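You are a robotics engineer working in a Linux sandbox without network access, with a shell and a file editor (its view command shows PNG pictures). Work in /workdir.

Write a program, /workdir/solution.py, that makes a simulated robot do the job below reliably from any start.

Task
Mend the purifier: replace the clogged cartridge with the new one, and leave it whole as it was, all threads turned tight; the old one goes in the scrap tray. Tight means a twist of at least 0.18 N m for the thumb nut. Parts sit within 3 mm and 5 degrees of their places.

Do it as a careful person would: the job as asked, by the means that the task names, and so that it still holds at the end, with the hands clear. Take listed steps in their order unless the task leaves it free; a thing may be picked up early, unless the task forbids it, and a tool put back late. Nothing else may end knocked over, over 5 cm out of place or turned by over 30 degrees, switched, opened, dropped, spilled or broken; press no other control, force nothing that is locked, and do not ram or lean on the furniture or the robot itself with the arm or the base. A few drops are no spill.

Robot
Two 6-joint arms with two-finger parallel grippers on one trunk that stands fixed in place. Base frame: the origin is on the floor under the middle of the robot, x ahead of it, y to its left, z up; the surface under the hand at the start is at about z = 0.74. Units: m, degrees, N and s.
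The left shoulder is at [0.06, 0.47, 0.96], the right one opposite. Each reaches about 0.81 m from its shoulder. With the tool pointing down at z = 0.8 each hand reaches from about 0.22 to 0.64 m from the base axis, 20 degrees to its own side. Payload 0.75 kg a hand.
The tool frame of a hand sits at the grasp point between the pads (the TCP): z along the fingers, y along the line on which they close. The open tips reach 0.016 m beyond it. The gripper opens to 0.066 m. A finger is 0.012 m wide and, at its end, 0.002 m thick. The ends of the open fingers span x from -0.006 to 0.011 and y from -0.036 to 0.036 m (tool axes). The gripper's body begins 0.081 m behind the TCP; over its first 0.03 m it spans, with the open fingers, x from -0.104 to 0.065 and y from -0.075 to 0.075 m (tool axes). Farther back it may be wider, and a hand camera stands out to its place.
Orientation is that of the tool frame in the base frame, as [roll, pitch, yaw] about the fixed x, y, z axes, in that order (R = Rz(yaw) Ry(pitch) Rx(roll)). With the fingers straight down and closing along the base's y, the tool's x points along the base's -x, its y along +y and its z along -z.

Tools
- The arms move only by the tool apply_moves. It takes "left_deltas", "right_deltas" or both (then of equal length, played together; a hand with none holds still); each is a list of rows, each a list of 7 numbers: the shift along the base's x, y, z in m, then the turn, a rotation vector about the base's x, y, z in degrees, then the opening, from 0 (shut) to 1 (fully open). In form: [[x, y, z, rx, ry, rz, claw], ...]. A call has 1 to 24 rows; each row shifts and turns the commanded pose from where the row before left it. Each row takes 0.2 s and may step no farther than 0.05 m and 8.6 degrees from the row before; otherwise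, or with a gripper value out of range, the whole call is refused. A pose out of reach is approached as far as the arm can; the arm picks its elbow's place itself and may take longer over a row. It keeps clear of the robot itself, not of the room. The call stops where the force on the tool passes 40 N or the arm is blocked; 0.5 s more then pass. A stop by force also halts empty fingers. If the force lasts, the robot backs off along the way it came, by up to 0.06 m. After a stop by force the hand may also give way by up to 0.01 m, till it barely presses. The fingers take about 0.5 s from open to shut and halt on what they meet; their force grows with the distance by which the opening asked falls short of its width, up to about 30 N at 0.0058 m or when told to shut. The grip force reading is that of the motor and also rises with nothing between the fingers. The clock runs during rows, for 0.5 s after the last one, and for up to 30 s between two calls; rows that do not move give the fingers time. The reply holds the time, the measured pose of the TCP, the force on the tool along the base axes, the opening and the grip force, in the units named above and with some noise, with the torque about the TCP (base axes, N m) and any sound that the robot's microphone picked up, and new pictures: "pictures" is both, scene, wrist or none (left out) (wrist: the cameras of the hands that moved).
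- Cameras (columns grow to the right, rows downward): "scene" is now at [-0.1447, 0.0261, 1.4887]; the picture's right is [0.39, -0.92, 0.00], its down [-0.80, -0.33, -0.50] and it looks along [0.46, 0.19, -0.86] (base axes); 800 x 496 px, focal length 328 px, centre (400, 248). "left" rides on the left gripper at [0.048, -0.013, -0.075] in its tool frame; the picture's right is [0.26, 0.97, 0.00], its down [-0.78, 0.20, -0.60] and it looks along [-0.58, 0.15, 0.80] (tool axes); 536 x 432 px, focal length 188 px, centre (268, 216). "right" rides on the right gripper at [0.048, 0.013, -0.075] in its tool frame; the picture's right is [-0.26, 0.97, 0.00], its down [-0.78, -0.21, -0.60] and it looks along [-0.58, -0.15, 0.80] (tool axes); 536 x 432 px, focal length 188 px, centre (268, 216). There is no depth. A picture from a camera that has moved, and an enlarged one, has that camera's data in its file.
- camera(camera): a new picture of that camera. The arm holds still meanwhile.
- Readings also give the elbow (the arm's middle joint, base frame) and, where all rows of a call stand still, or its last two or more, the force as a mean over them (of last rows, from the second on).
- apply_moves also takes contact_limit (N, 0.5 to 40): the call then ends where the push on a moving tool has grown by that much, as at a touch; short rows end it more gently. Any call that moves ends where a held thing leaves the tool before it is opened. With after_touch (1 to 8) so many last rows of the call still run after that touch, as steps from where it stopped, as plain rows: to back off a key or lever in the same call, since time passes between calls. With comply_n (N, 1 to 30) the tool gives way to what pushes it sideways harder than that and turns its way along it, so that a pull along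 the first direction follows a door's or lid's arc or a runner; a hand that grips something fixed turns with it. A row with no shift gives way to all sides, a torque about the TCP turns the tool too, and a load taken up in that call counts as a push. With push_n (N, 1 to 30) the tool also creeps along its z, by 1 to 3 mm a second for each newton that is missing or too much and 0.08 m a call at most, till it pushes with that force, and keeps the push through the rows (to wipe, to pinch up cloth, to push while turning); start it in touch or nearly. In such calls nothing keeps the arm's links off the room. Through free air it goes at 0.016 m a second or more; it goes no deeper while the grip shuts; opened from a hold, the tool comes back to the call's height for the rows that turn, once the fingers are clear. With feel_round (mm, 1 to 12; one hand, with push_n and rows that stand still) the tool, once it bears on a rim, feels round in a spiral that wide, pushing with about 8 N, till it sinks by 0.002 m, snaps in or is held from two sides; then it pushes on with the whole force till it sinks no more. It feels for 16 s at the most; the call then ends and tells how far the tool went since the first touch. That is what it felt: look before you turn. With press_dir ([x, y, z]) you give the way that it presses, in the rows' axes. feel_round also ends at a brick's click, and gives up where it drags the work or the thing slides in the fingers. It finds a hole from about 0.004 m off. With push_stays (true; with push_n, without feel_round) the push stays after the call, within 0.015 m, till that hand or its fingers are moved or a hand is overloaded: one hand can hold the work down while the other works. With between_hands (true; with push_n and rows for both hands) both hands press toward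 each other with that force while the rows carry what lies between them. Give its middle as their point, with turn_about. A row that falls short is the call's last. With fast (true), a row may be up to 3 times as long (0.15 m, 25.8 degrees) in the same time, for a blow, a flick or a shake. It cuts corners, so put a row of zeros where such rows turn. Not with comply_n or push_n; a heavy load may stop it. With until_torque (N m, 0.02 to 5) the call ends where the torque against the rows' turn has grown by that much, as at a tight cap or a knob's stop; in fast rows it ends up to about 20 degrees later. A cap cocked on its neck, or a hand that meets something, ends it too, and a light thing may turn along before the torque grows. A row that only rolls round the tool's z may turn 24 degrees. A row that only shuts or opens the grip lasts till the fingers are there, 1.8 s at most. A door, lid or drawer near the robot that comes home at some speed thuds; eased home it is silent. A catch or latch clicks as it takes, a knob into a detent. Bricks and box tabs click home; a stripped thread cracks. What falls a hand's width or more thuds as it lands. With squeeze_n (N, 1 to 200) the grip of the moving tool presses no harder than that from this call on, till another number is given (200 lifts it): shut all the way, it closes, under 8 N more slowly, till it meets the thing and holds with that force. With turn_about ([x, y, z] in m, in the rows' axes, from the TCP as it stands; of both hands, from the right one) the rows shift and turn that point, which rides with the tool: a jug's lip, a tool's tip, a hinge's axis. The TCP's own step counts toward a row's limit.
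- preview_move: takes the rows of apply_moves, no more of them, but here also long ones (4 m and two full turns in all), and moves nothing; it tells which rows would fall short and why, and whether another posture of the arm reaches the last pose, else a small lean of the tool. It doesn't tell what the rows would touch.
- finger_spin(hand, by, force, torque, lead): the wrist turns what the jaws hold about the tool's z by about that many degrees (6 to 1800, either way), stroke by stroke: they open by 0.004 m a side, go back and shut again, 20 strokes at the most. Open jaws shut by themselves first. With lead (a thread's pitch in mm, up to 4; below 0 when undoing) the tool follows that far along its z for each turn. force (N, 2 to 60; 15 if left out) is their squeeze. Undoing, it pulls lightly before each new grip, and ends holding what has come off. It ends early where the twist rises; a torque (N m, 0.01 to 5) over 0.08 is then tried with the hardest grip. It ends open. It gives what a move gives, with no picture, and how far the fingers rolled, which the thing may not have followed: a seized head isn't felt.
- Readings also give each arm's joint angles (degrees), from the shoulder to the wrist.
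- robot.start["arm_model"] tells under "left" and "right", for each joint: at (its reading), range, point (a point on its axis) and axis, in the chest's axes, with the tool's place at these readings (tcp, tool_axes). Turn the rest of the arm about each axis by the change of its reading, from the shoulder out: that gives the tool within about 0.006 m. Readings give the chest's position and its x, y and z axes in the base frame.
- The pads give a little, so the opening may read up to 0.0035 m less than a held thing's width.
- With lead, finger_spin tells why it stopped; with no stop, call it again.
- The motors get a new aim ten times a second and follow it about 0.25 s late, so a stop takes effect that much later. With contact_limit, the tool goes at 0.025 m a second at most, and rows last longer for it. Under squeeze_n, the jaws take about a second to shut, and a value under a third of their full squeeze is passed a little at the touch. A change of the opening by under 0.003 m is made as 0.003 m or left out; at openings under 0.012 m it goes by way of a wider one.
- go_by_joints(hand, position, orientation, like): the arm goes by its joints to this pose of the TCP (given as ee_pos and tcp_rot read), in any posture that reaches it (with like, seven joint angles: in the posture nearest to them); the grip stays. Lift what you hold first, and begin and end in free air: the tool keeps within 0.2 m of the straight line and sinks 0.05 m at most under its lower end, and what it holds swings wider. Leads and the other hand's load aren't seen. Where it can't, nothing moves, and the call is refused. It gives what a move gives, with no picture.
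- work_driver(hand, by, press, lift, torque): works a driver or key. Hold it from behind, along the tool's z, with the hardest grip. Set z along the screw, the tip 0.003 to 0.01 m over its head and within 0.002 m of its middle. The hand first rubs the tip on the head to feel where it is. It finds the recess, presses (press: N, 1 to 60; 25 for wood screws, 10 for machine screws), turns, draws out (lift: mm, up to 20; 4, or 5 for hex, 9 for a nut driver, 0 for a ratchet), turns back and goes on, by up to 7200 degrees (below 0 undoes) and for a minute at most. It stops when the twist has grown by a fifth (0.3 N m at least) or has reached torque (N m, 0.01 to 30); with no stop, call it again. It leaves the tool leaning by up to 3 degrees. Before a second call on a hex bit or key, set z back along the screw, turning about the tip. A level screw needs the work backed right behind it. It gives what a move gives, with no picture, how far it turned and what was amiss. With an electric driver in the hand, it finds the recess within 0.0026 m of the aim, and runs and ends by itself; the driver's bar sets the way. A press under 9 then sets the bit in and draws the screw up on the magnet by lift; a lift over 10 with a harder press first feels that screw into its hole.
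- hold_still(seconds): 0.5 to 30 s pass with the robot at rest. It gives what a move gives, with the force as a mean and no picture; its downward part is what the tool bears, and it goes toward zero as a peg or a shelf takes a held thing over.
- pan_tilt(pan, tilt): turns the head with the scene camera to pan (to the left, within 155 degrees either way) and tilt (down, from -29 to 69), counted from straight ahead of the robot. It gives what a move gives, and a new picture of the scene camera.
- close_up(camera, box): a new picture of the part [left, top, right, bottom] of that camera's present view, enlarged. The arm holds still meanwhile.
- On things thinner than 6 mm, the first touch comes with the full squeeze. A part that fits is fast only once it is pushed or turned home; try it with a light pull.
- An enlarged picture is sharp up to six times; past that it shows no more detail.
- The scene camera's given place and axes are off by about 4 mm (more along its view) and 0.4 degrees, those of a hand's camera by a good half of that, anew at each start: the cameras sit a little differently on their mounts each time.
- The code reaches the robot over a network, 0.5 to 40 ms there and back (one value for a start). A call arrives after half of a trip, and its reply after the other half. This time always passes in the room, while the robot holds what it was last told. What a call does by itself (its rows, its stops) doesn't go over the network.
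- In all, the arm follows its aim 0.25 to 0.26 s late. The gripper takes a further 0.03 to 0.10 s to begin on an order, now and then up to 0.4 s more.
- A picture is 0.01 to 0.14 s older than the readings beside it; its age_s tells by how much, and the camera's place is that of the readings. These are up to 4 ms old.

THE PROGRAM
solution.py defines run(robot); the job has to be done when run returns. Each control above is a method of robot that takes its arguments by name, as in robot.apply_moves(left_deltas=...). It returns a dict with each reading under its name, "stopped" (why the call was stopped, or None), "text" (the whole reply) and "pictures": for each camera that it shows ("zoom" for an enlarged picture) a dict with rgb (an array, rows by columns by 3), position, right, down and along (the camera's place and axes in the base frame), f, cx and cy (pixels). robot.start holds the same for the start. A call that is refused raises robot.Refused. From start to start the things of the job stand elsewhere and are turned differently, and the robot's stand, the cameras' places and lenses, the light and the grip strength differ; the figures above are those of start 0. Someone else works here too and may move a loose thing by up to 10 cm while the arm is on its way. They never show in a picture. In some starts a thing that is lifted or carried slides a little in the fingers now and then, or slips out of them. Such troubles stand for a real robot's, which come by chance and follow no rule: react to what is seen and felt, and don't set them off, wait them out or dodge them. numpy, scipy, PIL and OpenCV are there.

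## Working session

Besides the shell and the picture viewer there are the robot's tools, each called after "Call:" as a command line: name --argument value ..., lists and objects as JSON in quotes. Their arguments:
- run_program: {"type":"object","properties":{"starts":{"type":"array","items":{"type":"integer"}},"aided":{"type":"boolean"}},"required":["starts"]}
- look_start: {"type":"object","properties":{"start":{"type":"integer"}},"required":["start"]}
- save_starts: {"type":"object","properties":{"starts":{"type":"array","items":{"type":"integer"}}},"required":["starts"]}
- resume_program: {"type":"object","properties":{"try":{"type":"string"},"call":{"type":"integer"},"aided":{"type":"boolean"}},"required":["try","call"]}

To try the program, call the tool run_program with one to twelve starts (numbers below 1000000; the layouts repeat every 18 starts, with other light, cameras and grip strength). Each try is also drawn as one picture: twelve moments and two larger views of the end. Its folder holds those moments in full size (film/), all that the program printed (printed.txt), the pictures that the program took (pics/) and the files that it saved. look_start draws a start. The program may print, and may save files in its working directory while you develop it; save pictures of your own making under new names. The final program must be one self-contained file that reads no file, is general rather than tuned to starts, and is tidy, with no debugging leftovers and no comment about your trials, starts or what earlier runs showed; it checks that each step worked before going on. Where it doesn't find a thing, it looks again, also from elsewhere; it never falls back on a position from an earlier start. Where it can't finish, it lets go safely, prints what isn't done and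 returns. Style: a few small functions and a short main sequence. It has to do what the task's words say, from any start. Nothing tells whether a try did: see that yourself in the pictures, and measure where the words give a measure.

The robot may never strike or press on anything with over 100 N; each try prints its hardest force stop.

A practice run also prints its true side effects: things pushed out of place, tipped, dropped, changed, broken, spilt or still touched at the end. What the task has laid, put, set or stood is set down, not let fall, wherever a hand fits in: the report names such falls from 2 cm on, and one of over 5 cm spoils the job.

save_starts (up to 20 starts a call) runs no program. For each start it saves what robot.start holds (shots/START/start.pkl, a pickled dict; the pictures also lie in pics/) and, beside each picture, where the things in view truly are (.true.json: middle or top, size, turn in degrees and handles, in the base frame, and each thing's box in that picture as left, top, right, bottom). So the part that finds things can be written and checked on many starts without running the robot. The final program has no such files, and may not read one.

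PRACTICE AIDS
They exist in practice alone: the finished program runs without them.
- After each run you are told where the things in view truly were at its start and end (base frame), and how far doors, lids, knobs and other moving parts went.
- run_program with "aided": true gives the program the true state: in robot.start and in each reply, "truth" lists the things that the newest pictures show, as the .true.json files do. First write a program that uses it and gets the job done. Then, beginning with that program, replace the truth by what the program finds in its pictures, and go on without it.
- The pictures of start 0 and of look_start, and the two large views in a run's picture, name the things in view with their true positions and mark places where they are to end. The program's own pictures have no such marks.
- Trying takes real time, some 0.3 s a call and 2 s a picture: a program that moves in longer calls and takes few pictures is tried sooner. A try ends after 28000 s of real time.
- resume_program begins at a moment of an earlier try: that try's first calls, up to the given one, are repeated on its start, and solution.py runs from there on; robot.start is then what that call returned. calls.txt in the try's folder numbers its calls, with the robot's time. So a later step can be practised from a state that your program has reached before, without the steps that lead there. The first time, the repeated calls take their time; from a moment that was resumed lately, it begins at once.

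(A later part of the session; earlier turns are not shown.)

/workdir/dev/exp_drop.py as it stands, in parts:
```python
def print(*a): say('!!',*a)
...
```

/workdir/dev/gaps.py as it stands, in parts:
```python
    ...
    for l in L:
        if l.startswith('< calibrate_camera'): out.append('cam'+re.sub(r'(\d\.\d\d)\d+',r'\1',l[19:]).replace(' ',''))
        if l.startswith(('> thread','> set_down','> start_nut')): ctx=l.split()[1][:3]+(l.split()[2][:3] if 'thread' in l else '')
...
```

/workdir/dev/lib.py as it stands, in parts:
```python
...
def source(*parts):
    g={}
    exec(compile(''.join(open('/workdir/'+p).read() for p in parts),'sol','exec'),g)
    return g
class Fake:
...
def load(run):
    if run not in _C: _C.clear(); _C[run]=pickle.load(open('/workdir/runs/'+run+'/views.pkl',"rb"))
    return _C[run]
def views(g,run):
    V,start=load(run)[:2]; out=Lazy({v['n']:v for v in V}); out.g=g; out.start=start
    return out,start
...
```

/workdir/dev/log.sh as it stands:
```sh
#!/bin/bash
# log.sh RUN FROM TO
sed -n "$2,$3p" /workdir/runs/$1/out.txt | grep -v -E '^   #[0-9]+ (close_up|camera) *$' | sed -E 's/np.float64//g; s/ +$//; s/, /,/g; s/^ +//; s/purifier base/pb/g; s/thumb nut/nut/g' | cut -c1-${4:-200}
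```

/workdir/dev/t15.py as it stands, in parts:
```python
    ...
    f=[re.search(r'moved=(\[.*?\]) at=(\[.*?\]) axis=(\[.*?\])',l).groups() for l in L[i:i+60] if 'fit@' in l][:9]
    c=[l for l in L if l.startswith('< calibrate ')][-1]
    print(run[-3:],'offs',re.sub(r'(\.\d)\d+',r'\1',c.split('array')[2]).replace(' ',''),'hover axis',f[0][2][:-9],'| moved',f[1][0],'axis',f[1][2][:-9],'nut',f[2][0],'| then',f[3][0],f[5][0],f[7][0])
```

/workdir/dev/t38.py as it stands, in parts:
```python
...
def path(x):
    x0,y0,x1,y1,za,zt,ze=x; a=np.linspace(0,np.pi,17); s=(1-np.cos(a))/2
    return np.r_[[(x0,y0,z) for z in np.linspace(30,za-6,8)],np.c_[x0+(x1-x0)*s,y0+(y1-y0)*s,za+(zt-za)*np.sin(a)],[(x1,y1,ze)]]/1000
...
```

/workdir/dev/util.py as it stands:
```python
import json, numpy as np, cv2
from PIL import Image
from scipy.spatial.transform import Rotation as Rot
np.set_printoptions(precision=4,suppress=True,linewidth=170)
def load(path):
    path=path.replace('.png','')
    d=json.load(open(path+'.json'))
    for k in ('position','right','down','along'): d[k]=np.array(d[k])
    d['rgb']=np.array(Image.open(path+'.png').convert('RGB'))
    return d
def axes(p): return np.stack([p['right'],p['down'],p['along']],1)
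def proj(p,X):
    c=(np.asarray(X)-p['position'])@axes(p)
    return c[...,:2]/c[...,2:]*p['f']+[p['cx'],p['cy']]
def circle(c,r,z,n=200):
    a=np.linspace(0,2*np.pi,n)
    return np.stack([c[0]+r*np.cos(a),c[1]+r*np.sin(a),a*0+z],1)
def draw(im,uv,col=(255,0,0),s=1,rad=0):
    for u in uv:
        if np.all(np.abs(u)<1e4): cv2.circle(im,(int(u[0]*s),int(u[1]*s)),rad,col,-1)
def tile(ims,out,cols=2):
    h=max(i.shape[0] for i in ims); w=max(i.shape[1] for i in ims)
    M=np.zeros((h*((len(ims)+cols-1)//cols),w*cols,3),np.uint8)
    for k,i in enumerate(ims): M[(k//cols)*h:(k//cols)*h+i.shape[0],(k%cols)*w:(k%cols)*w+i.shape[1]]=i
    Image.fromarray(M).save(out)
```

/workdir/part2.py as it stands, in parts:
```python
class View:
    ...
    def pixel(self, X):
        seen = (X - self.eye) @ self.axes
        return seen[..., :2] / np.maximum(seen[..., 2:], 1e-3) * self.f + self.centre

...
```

View /workdir/runs/025_start152/film.png

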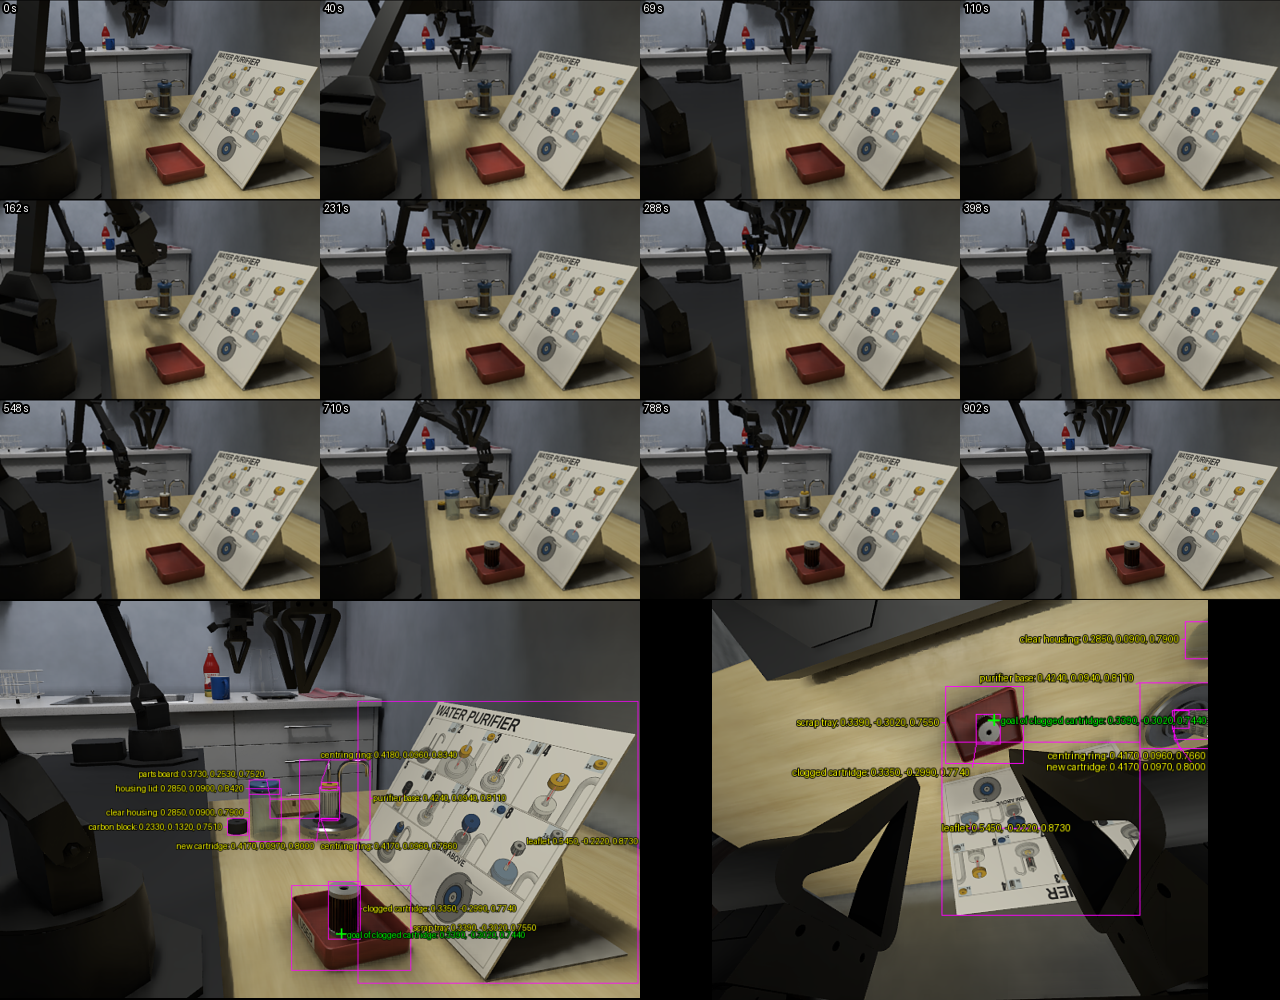

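```bash
cd /workdir && dev/log.sh 025_start152 861 955 230
```

```text
> pick  left carbon block
#589 t=770.1 l p=[434.6,98.9,183.3] F=[-0.2,-1.1,-1.1] Mz=0.04 j4=60.2 j7=88.8 w=0.0566 {'squeeze_n': 200}
#590 t=770.8 l p=[435.1,98.6,183.0] F=[2.8,-4.1,1.3] Mz=0.0 j4=60.4 j7=88.8 w=0.0566 {'position': [0.42643394856879147,0.10500742586858722,0.9310467415900715],'like': [45.9,37.8,0.0,60.2,-2.6,85.9,88.8],'orientation': [177.6009077
#591 t=773.5 l p=[272.0,220.5,186.3] F=[2.2,-3.2,0.9] Mz=0.02 j4=117.7 j7=43.7 w=0.0566
#592 t=775.0 l p=[272.1,220.7,121.6] F=[0.9,0.6,1.9] Mz=-0.02 j4=122.8 j7=43.5 w=0.0566
fit@593 q=0.89 moved=[0.6,-1.3,-0.3] at=[269.2,219.7,-0.0] axis=[-2.5,-1.9,1000.0]
#594 t=776.8 l p=[272.2,221.1,51.4] F=[1.2,-1.7,2.0] Mz=-0.01 j4=126.0 j7=58.2 w=0.0566
fit@595 q=0.11 moved=[6.3,7.9,1.0] at=[275.5,227.6,1.0] axis=[-2.5,-2.1,1000.0]
!! Mishap: the carbon block is not where it was
> back_off  left
#596 t=779.0 l p=[272.1,221.3,103.1] F=[0.0,0.3,-2.7] Mz=-0.02 j4=124.3 j7=58.1 w=0.0566
> back_off  right
> find  carbon block
#597 t=780.7 l p=[269.8,221.7,185.1] F=[0.1,-0.7,-2.6] Mz=0.02 j4=118.3 j7=58.5 w=0.0566
#598 t=781.4 l p=[269.9,221.6,185.3] F=[2.4,-2.4,-1.0] Mz=0.0 j4=118.3 j7=58.5 w=0.0566 {'position': [0.2647383830571112,0.23066121119682964,0.9297022512988133],'like': [50.9,-0.7,0.0,118.3,-2.5,65.3,58.5],'orientation': [177.5661
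#599 t=784.5 l p=[255.3,236.6,312.8] F=[-0.1,-0.5,-3.3] Mz=-0.02 j4=104.0 j7=-0.9 w=0.0566
fit@601 q=0.81 moved=[-2.7,-1.1,-8.6] at=[247.3,128.9,-2.6] axis=[-1.0,0.9,1000.0]
fit@601 q=0.27 moved=[-8.0,6.3,3.5] at=[231.0,136.3,23.5] axis=[983.1,-183.1,-0.0]
fit@601 q=0.38 moved=[0.9,10.7,-0.6] at=[241.4,135.2,19.4] axis=[905.8,423.7,-0.2]
fit@601 q=0.33 moved=[1.1,11.1,0.0] at=[245.6,131.6,20.0] axis=[301.6,953.4,-0.4]
fit@601 q=0.36 moved=[-3.0,4.9,-5.5] at=[247.0,123.9,14.5] axis=[92.5,995.7,-0.1]
fit@601 q=0.31 moved=[-0.1,13.0,-4.1] at=[255.4,133.5,15.9] axis=[-683.8,729.7,-0.3]
fit@601 q=0.32 moved=[-4.8,20.0,-0.1] at=[254.7,144.5,19.9] axis=[-909.8,415.0,-0.4]
#605 t=786.3 l p=[255.4,236.6,313.2] F=[0.6,-1.2,0.1] Mz=-0.01 j4=103.9 j7=-0.9 w=0.0566 {'position': [0.24961399989566752,0.24691961739472557,1.0567897679284974],'like': [51.2,-10.7,0.0,104.0,-2.5,89.7,-0.9],'orientation': [177.5
#606 t=788.4 l p=[237.2,145.4,189.5] F=[-0.9,1.3,0.4] Mz=0.06 j4=107.4 j7=-0.7 w=0.0566
fit@607 q=0.91 moved=[-0.6,1.8,-1.1] at=[246.7,130.6,-1.1] axis=[-2.4,1.6,1000.0]
< find (array([0.2467,0.1306,0.7389]),array([-0.0024, 0.0016, 1.    ]),False,[('carbon block',[0.233,0.132,0.751],-170.0,0)])
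> stand_up  carbon block
> free_spot  left carbon block
< free_spot (array([0.32,0.33,0.74]),(0.0))
> pick  left carbon block
#608 t=790.3 l p=[237.3,145.1,189.6] F=[-0.7,1.0,0.4] Mz=0.03 j4=107.3 j7=-0.7 w=0.0566 {'squeeze_n': 200}
#609 t=791.1 l p=[237.3,145.1,189.6] F=[-0.2,-0.3,-0.2] Mz=-0.01 j4=107.3 j7=-0.6 w=0.0566 {'position': [0.23346854760920766,0.15466478929325095,0.9350216527110938],'like': [62.6,7.2,0.0,107.3,-2.7,69.2,-0.7],'orientation': [177.5
#610 t=792.6 l p=[247.4,128.4,186.1] F=[1.9,-4.2,-0.4] Mz=-0.04 j4=110.1 j7=-1.0 w=0.0566
#611 t=794.1 l p=[248.6,129.1,119.7] F=[-0.1,-0.2,2.5] Mz=0.02 j4=115.3 j7=-0.6 w=0.0566
fit@612 q=0.92 moved=[0.7,-0.2,0.6] at=[247.4,130.5,-0.5] axis=[-3.9,2.0,1000.0]
#613 t=795.1 l p=[248.8,128.7,57.8] F=[-1.1,0.3,2.7] Mz=-0.01 j4=117.8 j7=-0.8 w=0.0562
#614 t=795.9 l p=[249.1,128.6,57.3] F=[-0.3,0.3,-1.0] Mz=0.02 j4=117.8 j7=-0.7 w=0.0566 {'position': [0.24273188106850754,0.13490719003307863,0.8020313776742596],'like': [62.2,21.0,0.0,117.8,-2.8,37.0,-0.8],'orientation': [178.024
fit@615 q=0.88 moved=[-0.0,0.5,0.1] at=[247.4,131.0,-0.3] axis=[-4.2,1.9,1000.0]
#616 t=796.6 l p=[249.7,128.1,56.2] F=[1.0,1.0,3.7] Mz=0.03 j4=117.8 j7=-0.5 w=0.0562
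#617 t=797.4 l p=[249.7,128.1,56.0] F=[0.5,0.3,3.2] Mz=0.02 j4=117.8 j7=-0.5 w=0.0562
#618 t=798.1 l p=[249.8,128.1,56.0] F=[-0.3,0.6,3.8] Mz=0.04 j4=117.8 j7=-0.5 w=0.0562
!! Mishap: the left arm does not get to its place
> back_off  left
#619 t=800.2 l p=[248.3,130.5,100.2] F=[0.2,-1.0,-3.4] Mz=-0.03 j4=116.4 j7=-1.0 w=0.0566
> back_off  right
> find  carbon block
#620 t=801.9 l p=[245.2,134.9,176.9] F=[0.2,-0.9,-2.4] Mz=-0.02 j4=111.5 j7=-1.3 w=0.0566
#621 t=802.6 l p=[245.2,135.0,177.1] F=[0.0,-0.2,-1.5] Mz=0.01 j4=111.5 j7=-1.3 w=0.0566 {'position': [0.2405535517509604,0.14374970426768846,0.9212010963605577],'like': [62.2,6.3,0.0,111.5,-2.6,58.8,-1.3],'orientation': [177.5337
#622 t=804.5 l p=[237.2,149.0,313.0] F=[0.5,-0.2,-1.7] Mz=-0.03 j4=90.6 j7=-0.9 w=0.0566
fit@624 q=0.87 moved=[0.9,0.3,-8.7] at=[245.9,130.3,-2.7] axis=[-1.4,0.6,1000.0]
fit@624 q=0.29 moved=[-6.4,3.0,-0.5] at=[227.6,133.0,19.5] axis=[994.3,-106.6,0.7]
fit@624 q=0.33 moved=[5.1,4.0,3.6] at=[240.6,128.5,23.6] axis=[739.4,673.3,-0.3]
fit@624 q=0.43 moved=[3.3,9.1,4.8] at=[242.8,129.5,24.8] axis=[442.4,896.8,-0.3]
fit@624 q=0.39 moved=[-0.5,10.0,-0.1] at=[244.5,129.0,19.9] axis=[118.6,992.9,-0.3]
fit@624 q=0.37 moved=[-4.4,9.4,-0.4] at=[246.1,129.8,19.6] axis=[-451.9,892.1,-0.1]
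fit@624 q=0.36 moved=[-7.8,5.6,0.4] at=[246.7,130.1,20.4] axis=[-852.0,523.5,0.4]
#628 t=807.4 l p=[237.1,147.4,190.9] F=[0.0,0.0,1.6] Mz=0.0 j4=107.5 j7=-0.9 w=0.0566
fit@629 q=0.91 moved=[0.9,0.5,-1.0] at=[246.8,130.8,-1.0] axis=[-3.0,1.5,1000.0]
< find (array([0.2468,0.1308,0.739 ]),array([-0.003 , 0.0015, 1.    ]),False,[('carbon block',[0.233,0.132,0.751],-170.0,0)])
> stand_up  carbon block
> free_spot  left carbon block
< free_spot (array([0.32,0.33,0.74]),(0.0))
> pick  left carbon block
#630 t=809.4 l p=[236.9,147.6,190.5] F=[-0.4,-0.2,1.6] Mz=-0.02 j4=107.6 j7=-0.9 w=0.0566 {'squeeze_n': 200}
#631 t=810.2 l p=[237.0,147.2,190.4] F=[-0.8,1.2,-0.5] Mz=0.05 j4=107.6 j7=-0.9 w=0.0566 {'position': [0.233164717170632,0.15718718485286537,0.9359707028794104],'like': [62.5,6.8,0.0,107.6,-2.7,69.6,-0.9],'orientation': [177.55222
#632 t=811.7 l p=[247.6,128.2,185.7] F=[2.2,-4.6,-0.1] Mz=0.01 j4=110.1 j7=-0.9 w=0.0566
#633 t=813.2 l p=[247.5,131.2,119.9] F=[0.9,-0.5,1.5] Mz=0.04 j4=115.8 j7=-0.3 w=0.0566
fit@634 q=0.91 moved=[0.5,-0.2,0.6] at=[247.3,130.6,-0.5] axis=[-4.3,2.0,1000.0]
#635 t=814.8 l p=[250.1,128.6,56.0] F=[0.3,-0.5,3.6] Mz=0.01 j4=117.8 j7=-0.9 w=0.0562
fit@636 q=0.87 moved=[0.3,0.1,0.2] at=[247.6,130.7,-0.3] axis=[-4.6,1.9,1000.0]
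#637 t=815.6 l p=[250.1,128.7,55.9] F=[0.7,-1.9,3.1] Mz=0.02 j4=117.8 j7=-0.9 w=0.0562
#638 t=816.3 l p=[250.1,128.8,55.8] F=[1.0,-1.3,3.9] Mz=0.0 j4=117.8 j7=-0.9 w=0.0562
#639 t=817.0 l p=[250.1,128.8,55.6] F=[1.4,-0.3,3.7] Mz=0.02 j4=117.8 j7=-0.9 w=0.0562
!! Mishap: the left arm does not get to its place
> back_off  left
#640 t=819.1 l p=[247.1,132.7,100.5] F=[-0.3,0.1,-2.6] Mz=-0.01 j4=116.9 j7=-1.4 w=0.0566
```

```bash
cd /workdir && dev/log.sh 025_start167 416 460 200; echo ....; dev/log.sh 025_start167 626 690 200
```

```text
> pick  left centring ring
#264 t=341.1 l p=[292.6,356.7,71.5] F=[-0.3,-0.2,-1.9] Mz=-0.02 j4=138.7 j7=-0.2 w=0.0505 {'squeeze_n': 200}
#265 t=343.1 l p=[292.0,357.0,184.3] F=[0.7,0.7,-2.2] Mz=-0.03 j4=129.6 j7=0.0 w=0.0505
#266 t=343.8 l p=[292.1,357.0,184.4] F=[1.3,-1.6,-1.1] Mz=0.0 j4=129.6 j7=0.0 w=0.0505 {'position': [0.29880879608894195,0.3589510414399828,0.9332706314918232],'like': [25.6,-11.9,0.0,129.6,-1.1,62.9,
#267 t=346.6 l p=[362.9,124.0,210.2] F=[-4.2,3.8,-1.6] Mz=0.02 j4=80.0 j7=-14.8 w=0.0505
fit@268 q=0.87 moved=[0.6,0.3,-0.2] at=[362.2,125.9,3.0] axis=[-0.3,-0.3,1000.0]
#269 t=348.2 l p=[364.4,122.1,145.1] F=[0.5,-0.6,1.8] Mz=-0.01 j4=86.3 j7=-15.0 w=0.0505
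fit@270 q=0.85 moved=[-0.4,-0.2,0.4] at=[361.8,125.7,3.5] axis=[-0.2,-0.4,1000.0]
#271 t=349.6 l p=[363.8,122.3,128.4] F=[-0.8,-0.8,0.4] Mz=0.01 j4=87.6 j7=-14.8 w=0.0505
#272 t=351.0 l p=[362.7,123.5,116.4] F=[0.4,-1.2,1.8] Mz=-0.03 j4=88.8 j7=-14.7 w=0.0505
#273 t=351.9 l p=[362.7,124.2,110.7] F=[-3.2,3.2,0.1] Mz=-0.01 j4=88.7 j7=-15.0 w=0.0505
#274 t=352.8 l p=[363.3,123.4,111.5] F=[-2.1,2.8,-0.6] Mz=-0.05 j4=88.5 j7=-15.0 w=0.0505
> take  left centring ring
#275 t=354.3 l p=[361.5,121.7,111.7] F=[-0.2,0.9,0.5] Mz=0.01 j4=88.4 j7=-15.0 w=0.0325 {'squeeze_n': 200}
< take ([3.3,0.0,18.3],[7.6,-0.0,-1000.0])
#276 t=356.6 l p=[361.5,121.9,173.7] F=[0.4,-0.9,-2.4] Mz=0.02 j4=83.9 j7=-14.5 w=0.0325
> set_down  left
#277 t=358.0 l p=[361.1,121.8,182.7] F=[1.4,-0.9,-2.7] Mz=0.02 j4=82.9 j7=-14.5 w=0.0325
#278 t=358.7 l p=[361.1,121.7,182.9] F=[1.1,-0.5,-0.4] Mz=0.0 j4=82.9 j7=-14.5 w=0.0325 {'position': [0.36730493144516413,0.12158117975219077,0.9348612473204116],'like': [49.3,23.8,0.0,82.9,-1.8,73.6,
#279 t=361.4 l p=[293.4,357.9,187.6] F=[2.8,-1.2,-0.2] Mz=-0.05 j4=129.8 j7=0.2 w=0.0325
#280 t=363.2 l p=[292.6,359.2,81.2] F=[0.4,0.6,1.6] Mz=0.03 j4=138.5 j7=0.1 w=0.0325
> see_held left
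fit@281 q=0.83 moved=[0.5,1.2,1.0] at=[290.0,361.8,63.9] axis=[0.3,0.3,1000.0]
< see_held ([3.4,1.1,17.3],[4.0,-0.1,-1000.0])
#282 t=365.2 l p=[295.3,357.5,53.5] F=[0.3,0.1,1.2] Mz=0.01 j4=139.0 j7=0.8 w=0.0325
#283 t=366.1 l p=[293.2,358.0,52.9] F=[0.1,-0.7,0.3] Mz=-0.02 j4=139.0 j7=0.5 w=0.0325
#284 t=367.0 l p=[292.7,358.2,52.7] F=[-0.3,0.3,0.0] Mz=0.0 j4=139.0 j7=0.4 w=0.0325
#285 t=368.0 l p=[293.0,357.6,52.6] F=[1.2,0.3,1.1] Mz=0.01 j4=139.1 j7=0.0 w=0.0325
> lower left
#286 t=368.9 l p=[293.0,357.4,49.6] F=[0.2,-0.4,2.4] Mz=0.05 j4=139.3 j7=0.5 w=0.0325
#287 t=369.8 l p=[292.9,357.2,47.3] F=[1.0,-1.0,1.5] Mz=0.05 j4=139.4 j7=0.5 w=0.0325
#288 t=370.8 l p=[293.3,357.1,44.9] F=[1.1,0.2,2.3] Mz=0.07 j4=139.4 j7=0.5 w=0.0325
#289 t=371.7 l p=[293.0,357.6,43.0] F=[-0.1,0.1,6.1] Mz=0.01 j4=139.5 j7=0.5 w=0.0325
< lower (0.6,[290.4,360.0,25.0],[3.4,1.1,17.3])
#290 t=372.6 l p=[293.1,357.6,43.0] F=[-1.0,0.8,5.0] Mz=0.03 j4=139.5 j7=0.5 w=0.0325
#291 t=373.6 l p=[293.2,357.9,42.9] F=[0.7,-0.4,1.7] Mz=0.08 j4=139.5 j7=0.6 w=0.0503 {'squeeze_n': 200}
#292 t=375.7 l p=[293.7,357.4,89.7] F=[-0.4,0.3,-2.6] Mz=0.0 j4=138.1 j7=0.2 w=0.0503
fit@293 q=0.92 moved=[0.2,0.1,-0.1] at=[290.5,360.2,25.5] axis=[0.5,-0.2,1000.0]
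> pick  left clogged cartridge
#294 t=376.5 l p=[293.8,357.3,89.8] F=[0.6,-0.7,-2.2] Mz=0.01 j4=138.0 j7=0.2 w=0.0564 {'squeeze_n': 200}
#295 t=378.2 l p=[293.1,357.2,183.2] F=[0.7,-0.3,-2.5] Mz=0.01 j4=130.3 j7=0.3 w=0.0564
....
> pick  left centring ring
#423 t=527.6 l p=[362.7,123.1,186.0] F=[0.3,0.3,-2.5] Mz=-0.02 j4=82.8 j7=-14.6 w=0.0502 {'squeeze_n': 200}
#424 t=528.3 l p=[363.7,122.5,186.4] F=[1.9,-1.0,0.8] Mz=0.0 j4=82.8 j7=-14.6 w=0.0502 {'position': [0.36876241467488957,0.12294791870154911,0.9382729963602177],'like': [49.1,23.5,0.0,82.8,-1.9,73.8,-
#425 t=531.0 l p=[293.9,358.9,186.6] F=[2.5,-1.7,1.2] Mz=0.01 j4=129.9 j7=0.0 w=0.0502
#426 t=532.6 l p=[293.4,358.8,143.3] F=[0.4,-0.4,2.2] Mz=0.02 j4=134.2 j7=0.3 w=0.0502
fit@427 q=0.92 moved=[0.1,0.5,0.6] at=[290.6,360.7,26.1] axis=[0.4,-0.3,1000.0]
#428 t=534.2 l p=[293.8,358.8,77.1] F=[0.4,-0.1,2.2] Mz=-0.04 j4=138.6 j7=-0.2 w=0.0502
fit@429 q=0.90 moved=[-0.3,-0.6,-0.4] at=[290.3,360.1,25.7] axis=[1.0,-0.6,1000.0]
#430 t=535.6 l p=[293.9,358.6,60.0] F=[1.0,0.0,1.8] Mz=0.03 j4=139.2 j7=0.2 w=0.0502
#431 t=536.7 l p=[293.3,358.9,48.3] F=[1.7,0.3,1.7] Mz=0.01 j4=139.6 j7=0.4 w=0.0502
#432 t=537.7 l p=[292.8,359.2,44.4] F=[0.3,-0.2,1.3] Mz=0.03 j4=139.8 j7=0.4 w=0.0502
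> take  left centring ring
#433 t=538.8 l p=[293.7,358.4,44.8] F=[0.0,0.1,5.5] Mz=0.01 j4=139.8 j7=0.3 w=0.0 {'squeeze_n': 200}
!! Mishap: the fingers missed the centring ring
> back_off  left
#434 t=539.7 l p=[293.8,359.2,44.9] F=[0.7,0.2,3.6] Mz=0.02 j4=139.8 j7=0.2 w=0.0445 {'squeeze_n': 200}
#435 t=541.9 l p=[294.2,359.1,97.0] F=[0.5,-0.8,-3.2] Mz=-0.03 j4=138.0 j7=-0.5 w=0.0445
> back_off  right
> find  centring ring
#436 t=543.6 l p=[293.6,359.4,184.6] F=[-0.7,-0.6,-2.4] Mz=-0.03 j4=130.7 j7=-1.0 w=0.0445
#437 t=544.4 l p=[293.7,359.3,185.1] F=[1.1,-0.6,-0.8] Mz=-0.03 j4=130.7 j7=-1.0 w=0.0445 {'position': [0.30040350165750385,0.36126934418828455,0.9337395015598273],'like': [25.5,-13.0,0.0,130.7,-1.7,6
#438 t=546.3 l p=[269.5,370.2,313.4] F=[0.8,0.9,-2.8] Mz=0.02 j4=114.9 j7=-0.1 w=0.0445
fit@440 q=0.76 moved=[-0.0,-1.1,18.2] at=[285.0,343.9,24.2] axis=[-0.3,0.2,1000.0]
fit@440 q=0.77 moved=[-0.2,-1.0,2.8] at=[284.8,344.0,24.8] axis=[-0.3,0.1,1000.0]
fit@440 q=0.31 moved=[-12.4,5.0,-1.2] at=[268.6,350.0,15.8] axis=[989.8,-142.6,0.6]
fit@440 q=0.33 moved=[14.7,14.1,1.0] at=[296.2,357.1,18.0] axis=[830.9,556.4,0.1]
fit@440 q=0.45 moved=[6.5,15.8,-4.0] at=[289.5,357.3,13.0] axis=[275.5,961.3,0.5]
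fit@440 q=0.51 moved=[-0.3,17.0,0.4] at=[284.7,358.0,17.4] axis=[58.2,998.3,-0.3]
fit@440 q=0.41 moved=[-6.5,16.2,0.6] at=[280.5,357.7,17.6] axis=[-309.8,950.8,-0.0]
fit@440 q=0.40 moved=[-12.6,11.7,-2.9] at=[275.9,354.7,14.1] axis=[-753.0,658.0,0.3]
#444 t=547.9 l p=[269.4,370.2,314.5] F=[1.9,-0.5,0.7] Mz=0.05 j4=114.9 j7=-0.2 w=0.0445 {'position': [0.2727380599520355,0.375005083920896,1.0628960575540152],'like': [25.6,-24.6,0.0,114.9,-1.7,88.7,-
#445 t=549.8 l p=[268.5,353.6,191.0] F=[-0.1,0.6,1.6] Mz=0.05 j4=132.9 j7=0.0 w=0.0445
fit@446 q=0.93 moved=[-0.4,-0.9,0.2] at=[284.4,343.0,25.0] axis=[-0.3,-0.1,1000.0]
< find (array([0.2844,0.343 ,0.765 ]),array([-0.0003,-0.0001, 1.    ]),False,[('centring ring',[0.363,0.126,0.766],-131.0,0),('centring ring',[0.288,0.343,0.766],-88.0,0)])
> stand_up  centring ring
> pick  left centring ring
#447 t=550.6 l p=[268.2,353.9,190.3] F=[-0.5,0.3,0.4] Mz=-0.01 j4=132.9 j7=0.1 w=0.0496 {'squeeze_n': 200}
#448 t=551.3 l p=[268.3,353.9,191.3] F=[2.0,-1.3,-0.5] Mz=-0.01 j4=132.9 j7=0.1 w=0.0496 {'position': [0.27496609835842767,0.35564444865353606,0.939175542711679],'like': [29.3,-16.7,0.0,132.9,-1.8,63.
#449 t=555.9 l p=[285.2,346.5,183.0] F=[-1.9,0.9,0.1] Mz=-0.03 j4=130.2 j7=104.2 w=0.0496
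#450 t=557.4 l p=[286.1,345.0,144.7] F=[-0.5,-0.3,1.7] Mz=-0.07 j4=134.3 j7=104.4 w=0.0496
fit@451 q=0.93 moved=[-1.0,-6.2,1.0] at=[283.4,336.8,26.0] axis=[-0.2,-0.1,1000.0]
#452 t=559.0 l p=[285.0,339.4,77.4] F=[0.5,-0.2,1.8] Mz=0.05 j4=138.5 j7=104.9 w=0.0496
fit@453 q=0.94 moved=[-0.0,-0.2,0.1] at=[283.4,336.6,26.1] axis=[0.1,0.4,1000.0]
#454 t=560.4 l p=[284.7,338.7,61.0] F=[0.0,-1.7,0.9] Mz=-0.01 j4=139.0 j7=103.9 w=0.0496
#455 t=561.8 l p=[285.0,338.8,49.1] F=[0.2,0.2,1.2] Mz=0.02 j4=139.4 j7=104.6 w=0.0496
#456 t=562.7 l p=[283.9,339.3,45.2] F=[0.6,-0.8,2.1] Mz=-0.01 j4=139.5 j7=104.3 w=0.0496
> take  left centring ring
#457 t=563.8 l p=[284.7,339.6,44.7] F=[0.4,-0.2,6.5] Mz=0.05 j4=139.6 j7=104.6 w=0.0 {'squeeze_n': 200}
!! Mishap: the fingers missed the centring ring
> back_off  left
#458 t=564.8 l p=[284.9,339.5,44.8] F=[1.3,0.3,6.8] Mz=-0.02 j4=139.6 j7=104.6 w=0.0451 {'squeeze_n': 200}
#459 t=566.9 l p=[285.9,339.1,97.0] F=[0.5,-0.4,-2.6] Mz=0.0 j4=137.7 j7=104.8 w=0.0451
> back_off  right
> find  centring ring
#460 t=568.6 l p=[285.4,340.5,184.1] F=[0.5,-0.9,-3.2] Mz=-0.03 j4=130.4 j7=104.9 w=0.0451
```

```bash
cd /workdir/dev && cat lib.py && cat ed.py && for r in 152 162 150 148 164 171 163 177 178 165 167 175; do echo $r $(grep -E '^< calibrate_camera' ../runs/025_start$r/out.txt | sed 's/< calibrate_camera//') $(grep -E '^< calibrate ' ../runs/025_start$r/out.txt | sed 's/< calibrate //; s/array//g; s/  */ /g'); done; python - <<'E'
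import pickle
V,start,tape,F=pickle.load(open('/workdir/runs/025_start152/views.pkl','rb'))
for n in (613,616,617): print(n,tape[n][2]['text'][:900],'\n')
E
```

```text
import sys, pickle, numpy as np, cv2
sys.path.insert(0,'/workdir/dev')
from util import tile
np.set_printoptions(precision=4,suppress=True,linewidth=170)
def source(*parts):
    g={}
    exec(compile(''.join(open('/workdir/'+p).read() for p in parts),'sol','exec'),g)
    return g
class Fake:
    def __init__(s,start): s.start=start
class Lazy(dict):
    def __getitem__(s,n):
        v=dict.__getitem__(s,n); g=s.g
        a=g['Arm'](Fake(s.start),v['side']); a.offsets=v['offsets']; a.eye=v['eye']; a.read=v['read']; a.width=v['width']
        w=g['View'](a,v['pic']); w.truth=v['truth']; w.n=v['n']; return w
_C={}
def load(run):
    if run not in _C: _C.clear(); _C[run]=pickle.load(open('/workdir/runs/'+run+'/views.pkl',"rb"))
    return _C[run]
def views(g,run):
    V,start=load(run)[:2]; out=Lazy({v['n']:v for v in V}); out.g=g; out.start=start
    return out,start
def overlay(g,w,items,s=2):
    im=cv2.resize(w.rgb,None,fx=s,fy=s,interpolation=cv2.INTER_CUBIC)
    for it,col in zip(items,[(255,0,0),(0,255,0),(255,0,255),(0,255,255),(255,255,0)]*3):
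        X,uv,n=g['trace'](w,*it)
        for u in uv: cv2.circle(im,(int((u[0]+.5)*s),int((u[1]+.5)*s)),1,col,-1)
    cv2.putText(im,str(getattr(w,'n','')),(5,25),0,0.8,(255,255,0),2)
    return im
def shape_of(g,s):
    return g['Shape'](*[1000*np.array(x) for x in s])
def fits(run):
    return load(run)[3]
def shrunk(g,w,k):
    import copy
    v=copy.copy(w); v.rgb=cv2.resize(w.rgb,None,fx=1/k,fy=1/k,interpolation=cv2.INTER_AREA); v.f=w.f/k; v.centre=(w.centre+.5)/k-.5
    v.log=np.log(cv2.GaussianBlur(v.rgb.astype(np.float32),(0,0),1.0)+15); v.slopes=[cv2.Sobel(v.log,-1,*o)/8 for o in ((1,0),(0,1))]
    return v
def sub(path, old, new, n=1):
    s=open(path).read(); assert s.count(old)==n,(path,old[:60],s.count(old)); open(path,'w').write(s.replace(old,new))
def cut(path, start, end, new):
    s=open(path).read(); a=s.index(start); b=s.index(end,a) if end else len(s); open(path,'w').write(s[:a]+new+s[b:])
152 [-1.0, -1.8, -1.8] [-0.1, -1.7, 0.3] (([0.4095, 0.1096, 0.7392]), ([ 0.0013, -0.1405, -0.681 , 3.7818, -0.4426, 1.1094])) (([0.4242, 0.0885, 0.7405]), ([ 0.0031, -0.1553, -0.5201, 2.6444, -3.0257, 0.8394]))
162 [1.8, 1.1, 1.7] [2.7, -1.1, -1.6] (([0.4966, 0.2023, 0.7421]), ([ 0.0252, -0.0414, 0.058 , 1.907 , -2.3208, -3.2629])) (([0.4988, 0.1794, 0.7402]), ([-0.0029, -0.4557, 0.1772, 3.3791, -0.0279, 0.5729]))
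150 [1.7, -1.7, -1.1] [1.2, 2.0, 3.1] (([ 0.4205, -0.0412, 0.7401]), ([ 0.0027, -0.0323, 0.0638, -2.9092, 0.488 , -0.9811])) (([ 0.418 , -0.0447, 0.7404]), ([-0.0093, -0.2631, -0.3421, 2.0838, -1.996 , 0.1746]))
148 [2.3, 0.8, 0.8] [-1.7, -0.1, 2.6] (([0.4898, 0.0747, 0.7406]), ([ 0.0013, -0.0009, 0.1529, -3.4516, 1.5328, -0.972 ])) (([0.4897, 0.0844, 0.7407]), ([-0.0002, -0.0889, -0.0299, -0.1565, -1.0615, 3.1377]))
164 [0.6, 1.1, 2.2] [0.7, -0.1, 0.9] (([ 0.3807, -0.0239, 0.7406]), ([ 0.0011, -0.026 , 0.1085, -0.6925, -1.0522, -2.4663])) (([ 0.3849, -0.0335, 0.7401]), ([-0.0053, 0.2064, -0.5629, -2.8376, -0.3375, 1.983 ]))
171 [-3.9, -3.3, 5.9] [3.2, 0.1, 2.6] (([ 0.4472, -0.1208, 0.7406]), ([-0.0728, -0.0873, -0.2736, -2.2758, -2.5379, -3.001 ])) (([ 0.4363, -0.1266, 0.7411]), ([ 0.0014, 0.0049, -0.4591, -0.1534, -0.3065, -0.4046]))
163 [0.4, 1.7, 2.0] [1.0, -1.4, 2.1] (([0.3664, 0.0284, 0.7402]), ([ 0.0055, 0.0723, 0.0348, -3.4971, 0.3339, -1.4907])) (([0.3534, 0.0427, 0.7392]), ([-0.0075, -0.4162, 0.5088, -1.0357, 1.2219, -2.1517]))
177 [1.7, 0.8, 2.0] [-0.1, -1.5, 1.4] (([0.3881, 0.0284, 0.739 ]), ([-0.0001, 0.2991, -0.4703, 0.3525, -0.5065, -2.8704])) (([0.3947, 0.0262, 0.74 ]), ([-0.002 , 0.0566, -0.1828, 0.3637, -3.1563, -0.5943]))
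178 [1.9, 1.4, -1.2] [1.5, 0.6, 0.1] (([0.3495, 0.1385, 0.7401]), ([-0.001 , -0.1046, -0.2204, 0.4805, -0.438 , 0.495 ])) (([0.3471, 0.1279, 0.7394]), ([-0.004 , 0.4069, -0.8977, 2.306 , 0.5033, -1.5449]))
165 [3.0, -0.9, 0.3] [-0.5, 0.2, 5.1] (([0.3307, 0.0355, 0.7396]), ([-0.004 , -0.1888, 0.018 , 0.6875, -0.0098, 1.6428])) (([0.3191, 0.0239, 0.7402]), ([ 0.0064, -0.5035, 0.0522, 5.1211, 0.1605, -1.2706]))
167 [1.8, 0.9, -5.8] [3.1, 1.5, 0.2] (([0.3696, 0.1207, 0.7407]), ([-0.0031, -0.1078, 0.197 , -2.8784, 1.0197, 1.498 ])) (([0.3591, 0.1244, 0.7424]), ([ 0.0279, -0.2308, 0.7212, 1.8027, -0.6342, -0.0719]))
175 [3.1, 0.4, -4.4] [-2.9, -1.1, 5.1] (([0.3037, 0.0121, 0.7397]), ([ 0.0012, -0.1068, -0.1601, -0.3138, 3.0371, -1.1154])) (([0.322 , 0.0128, 0.7403]), ([-0.0033, 0.0523, -0.3907, -0.1281, -1.4958, 0.6693]))
613 clock: 795.1
left_ee_pos: [0.2398, 0.1405, 0.7937]
left_tcp_rot: [178.1, 4.1, 114.8]
left_wrist_force: [-1.1, 0.3, 2.7]
left_moment: [0.06, 0.14, -0.01]
left_width: 0.0562
left_grasp_force: 0.0
left_joint angles: [62.2, 21.0, 0.0, 117.8, -2.8, 37.0, -0.8]
left_elbow: [0.1362, 0.326, 1.219]
left hand out of reach, approached as far as the arm can: row 2 (row 2: the arm would meet the robot's body; short by 0.006 m and 0.0 degrees)
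right_ee_pos: [0.2791, -0.3463, 1.0654]
right_tcp_rot: [-176.7, 2.1, -176.8]
right_wrist_force: [-0.7, 0.3, -0.1]
right_moment: [0.0, -0.03, -0.03]
right_width: 0.0555
right_grasp_force: 0.1
right_joint angles: [32.5, -20.6, 0.0, 110.1, -3.8, 90.4, 29.3]
right_elbow: [0.0181, -0.4969, 1.2622]
left joints allow a turn about the tool's z of: [170.0, -170.0]
chest position: [-0.0, 0.0001, 0.9598]
chest axes: [[1.0, 0.0, 0.0], [0.0, 1.0, 0.0], [0.0, 0.0, 1.0]] 

616 clock: 796.6
left_ee_pos: [0.2407, 0.1398, 0.7921]
left_tcp_rot: [178.1, 4.4, 115.0]
left_wrist_force: [1.0, 1.0, 3.7]
left_moment: [0.09, 0.22, 0.03]
left_width: 0.0562
left_grasp_force: 0.1
left_joint angles: [62.2, 21.3, 0.0, 117.8, -2.9, 36.4, -0.5]
left_elbow: [0.1371, 0.3249, 1.2178]
left hand out of reach, approached as far as the arm can: row 1 (row 1: the arm would meet the robot's body; short by 0.003 m and 0.0 degrees)
right_ee_pos: [0.2791, -0.3463, 1.0654]
right_tcp_rot: [-176.7, 2.1, -176.8]
right_wrist_force: [0.0, 0.1, -0.3]
right_moment: [0.0, -0.03, 0.02]
right_width: 0.0555
right_grasp_force: 0.0
right_joint angles: [32.5, -20.6, 0.0, 110.1, -3.8, 90.4, 29.3]
right_elbow: [0.0181, -0.4969, 1.2622]
left joints allow a turn about the tool's z of: [170.0, -170.0]
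chest position: [-0.0, 0.0001, 0.9598]
chest axes: [[1.0, 0.0, 0.0], [0.0, 1.0, 0.0], [0.0, 0.0, 1.0]] 

617 clock: 797.4
left_ee_pos: [0.2407, 0.1398, 0.7919]
left_tcp_rot: [178.1, 4.4, 115.0]
left_wrist_force: [0.5, 0.3, 3.2]
left_moment: [0.09, 0.23, 0.02]
left_width: 0.0562
left_grasp_force: 0.0
left_joint angles: [62.2, 21.3, 0.0, 117.8, -2.9, 36.4, -0.5]
left_elbow: [0.1368, 0.324, 1.218]
left hand out of reach, approached as far as the arm can: row 1 (row 1: the arm would meet the robot's body; short by 0.011 m and 1.0 degrees)
right_ee_pos: [0.2791, -0.3463, 1.0654]
right_tcp_rot: [-176.7, 2.1, -176.8]
right_wrist_force: [-0.5, 0.0, 0.8]
right_moment: [0.02, -0.05, 0.03]
right_width: 0.0555
right_grasp_force: 0.1
right_joint angles: [32.5, -20.6, 0.0, 110.1, -3.8, 90.4, 29.3]
right_elbow: [0.0181, -0.4969, 1.2622]
left joints allow a turn about the tool's z of: [170.0, -170.0]
chest position: [-0.0, 0.0001, 0.9598]
chest axes: [[1.0, 0.0, 0.0], [0.0, 1.0, 0.0], [0.0, 0.0, 1.0]] 
```

```bash
cd /workdir/dev && cat > ov_fingers.py <<'E'
from lib import *
g=source('part1.py','part2.py','part3.py')
ims=[]
for run,idx in [(a.split(':')[0],int(a.split(':')[1])) for a in sys.argv[1:]]:
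    V,start=views(g,run); n=sorted(V.keys())[idx]; w=V[n]; arm=w.arm
    res=[g['fit_fingers'](w,arm.given_eye+arm.eye_axes[:,2]*d) for d in np.linspace(-0.009,0.009,7)]
    print(run,n,arm.side,w.width,[(round(q,2),((e-arm.given_eye)*1000).round(1).tolist()) for q,e in res])
    q,eye=g['best'](res)
    lines = [((8.7, 0, 16), (-9.6, 0, 0)), ((-0.9, 0, 16), (-7.8, 2.1, -22)), ((8.7, 2.6, 16), (4.5, 9.3, -22))]
    share = np.linspace(0.08, 0.92, 14)[:, None]
    P = np.concatenate([((a + share * d) / 1000 + [0, w.width / 2, 0]) * [1, s, 1] for s in (1, -1) for a, d in lines])
    uv=w.pixel((P-eye)@w.tool.T+w.eye)
    im=cv2.resize((255*(w.rgb/255.)**0.6).astype(np.uint8),None,fx=2,fy=2,interpolation=cv2.INTER_CUBIC)
    for u in uv: cv2.circle(im,(int((u[0]+.5)*2),int((u[1]+.5)*2)),1,(255,0,0),-1)
    ims.append(im)
from PIL import Image
Image.fromarray(np.concatenate(ims,0)).save('/workdir/dev/o.png')
E
python ov_fingers.py 025_start167:0 025_start165:0
```

```text
025_start167 6 left 0.066 [(np.float64(0.6), [2.0, 1.0, -6.4]), (np.float64(0.71), [1.8, 0.9, -5.8]), (np.float64(0.68), [0.2, 0.1, -1.3]), (np.float64(0.69), [0.2, 0.1, -1.1]), (np.float64(0.63), [-0.6, 1.3, 1.7]), (np.float64(0.53), [-2.2, 3.0, 5.4]), (np.float64(0.36), [-2.8, 3.8, 7.0])]
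025_start165 6 left 0.066 [(np.float64(0.52), [6.9, 0.8, -8.5]), (np.float64(0.57), [3.6, -0.7, -1.1]), (np.float64(0.98), [3.0, -0.9, 0.3]), (np.float64(0.96), [3.0, -0.9, 0.3]), (np.float64(0.26), [1.5, -1.5, 5.1]), (np.float64(0.4), [-0.1, -2.2, 7.6]), (np.float64(0.46), [-1.8, -2.8, 11.8])]
```

View /workdir/dev/o.png

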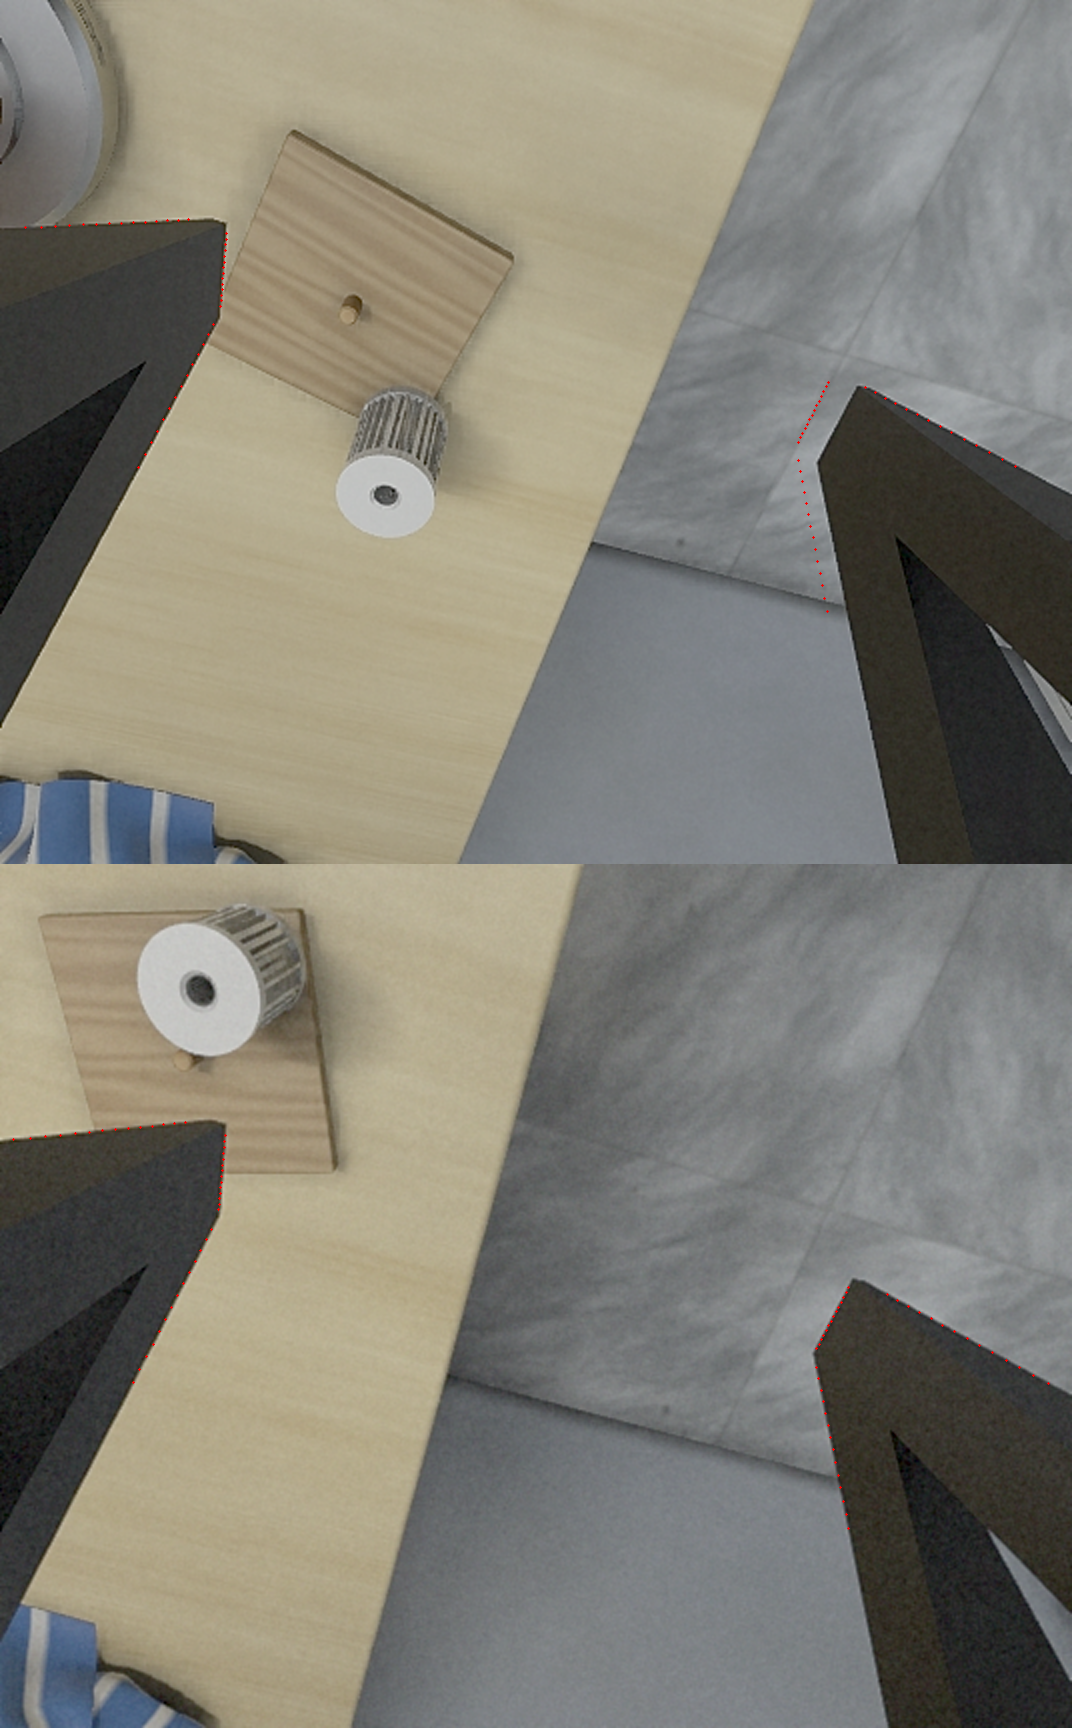

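```bash
cd /workdir/dev && cat > mk_fingers.py <<'E'
import glob,os
from lib import *
out={}
if os.path.exists('fingers.pkl'): out=pickle.load(open('fingers.pkl','rb'))
for d in sorted(glob.glob('/workdir/runs/0*')):
    run=os.path.basename(d)
    if run<'012' or (run,0) in out or not os.path.exists(d+'/views.pkl'): continue
    try:
        V,start=load(run)[:2]
    except Exception as e: print(run,e); continue
    st={k:(v if k!='pictures' else {c:{**p,'rgb':p['rgb'][:1,:1]} for c,p in v.items()}) for k,v in start.items()}
    for i,v in enumerate(V[:2]):
        if v['n']<20 and v['width']>0.06: out[run,i]=(st,v)
pickle.dump(out,open('fingers.pkl','wb')); print(len(out))
E
python mk_fingers.py
cat > t_fingers.py <<'E'
from lib import *
g=source('part1.py','part2.py','part3.py')
D=pickle.load(open('fingers.pkl','rb')); seen=set()
def mk(st,v):
    a=g['Arm'](Fake(st),v['side']); a.read=v['read']; a.width=v['width']; return g['View'](a,v['pic'])
if __name__=='__main__':
  rows=[]
  for (run,i),(st,v) in D.items():
    key=run.split('start')[1],i
    if key in seen: continue
    seen.add(key); w=mk(st,v); arm=w.arm
    res=[g['fit_fingers'](w,arm.given_eye+arm.eye_axes[:,2]*d) for d in np.linspace(-0.009,0.009,7)]
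    q,e=g['best'](res); rows.append((q,run,i,((e-arm.given_eye)*1000).round(1).tolist()))
  rows.sort(); print(len(rows))
  for r in rows[:22]: print(round(r[0],2),*r[1:])
  print(np.percentile([r[0] for r in rows],[10,25,50,75,90])); print(np.std([r[3] for r in rows],0),np.mean([r[3] for r in rows],0))
E
python t_fingers.py
```

```text
224
150
0.68 025_start178 0 [1.9, 1.4, -1.2]
0.68 019_start131 1 [-0.2, 2.0, 6.3]
0.7 022_start181 1 [-3.5, -3.8, 3.1]
0.7 014_start121 1 [-1.9, 0.5, 3.0]
0.71 022_start184 0 [-2.5, -0.4, 3.6]
0.71 025_start167 0 [1.8, 0.9, -5.8]
0.73 012_start111 1 [2.5, 0.6, 2.8]
0.75 020_start145 1 [0.5, 2.5, 1.5]
0.75 012_start109 1 [-2.4, -0.3, 4.7]
0.77 025_start171 1 [3.2, 0.1, 2.6]
0.78 021_start154 0 [-2.1, -0.1, 4.2]
0.79 019_start133 1 [0.3, -0.4, -1.6]
0.8 020_start144 1 [-0.4, 0.6, -0.7]
0.8 022_start182 1 [4.4, 0.8, -3.2]
0.8 012_start113 0 [-2.2, -1.0, 3.1]
0.8 025_start175 1 [-2.9, -1.1, 5.1]
0.81 022_start196 0 [2.9, -0.6, -2.6]
0.81 021_start159 0 [-5.8, 0.5, 1.4]
0.81 022_start196 1 [1.0, 0.5, -2.3]
0.82 014_start135 1 [-1.1, 2.7, 2.1]
0.82 014_start134 1 [-2.9, -2.8, 3.1]
0.82 012_start108 0 [0.6, -2.2, 0.2]
[0.8023 0.8528 0.9001 0.9421 0.9578]
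[2.2189 1.6306 2.464 ] [ 0.5753 -0.0433  0.5647]
```

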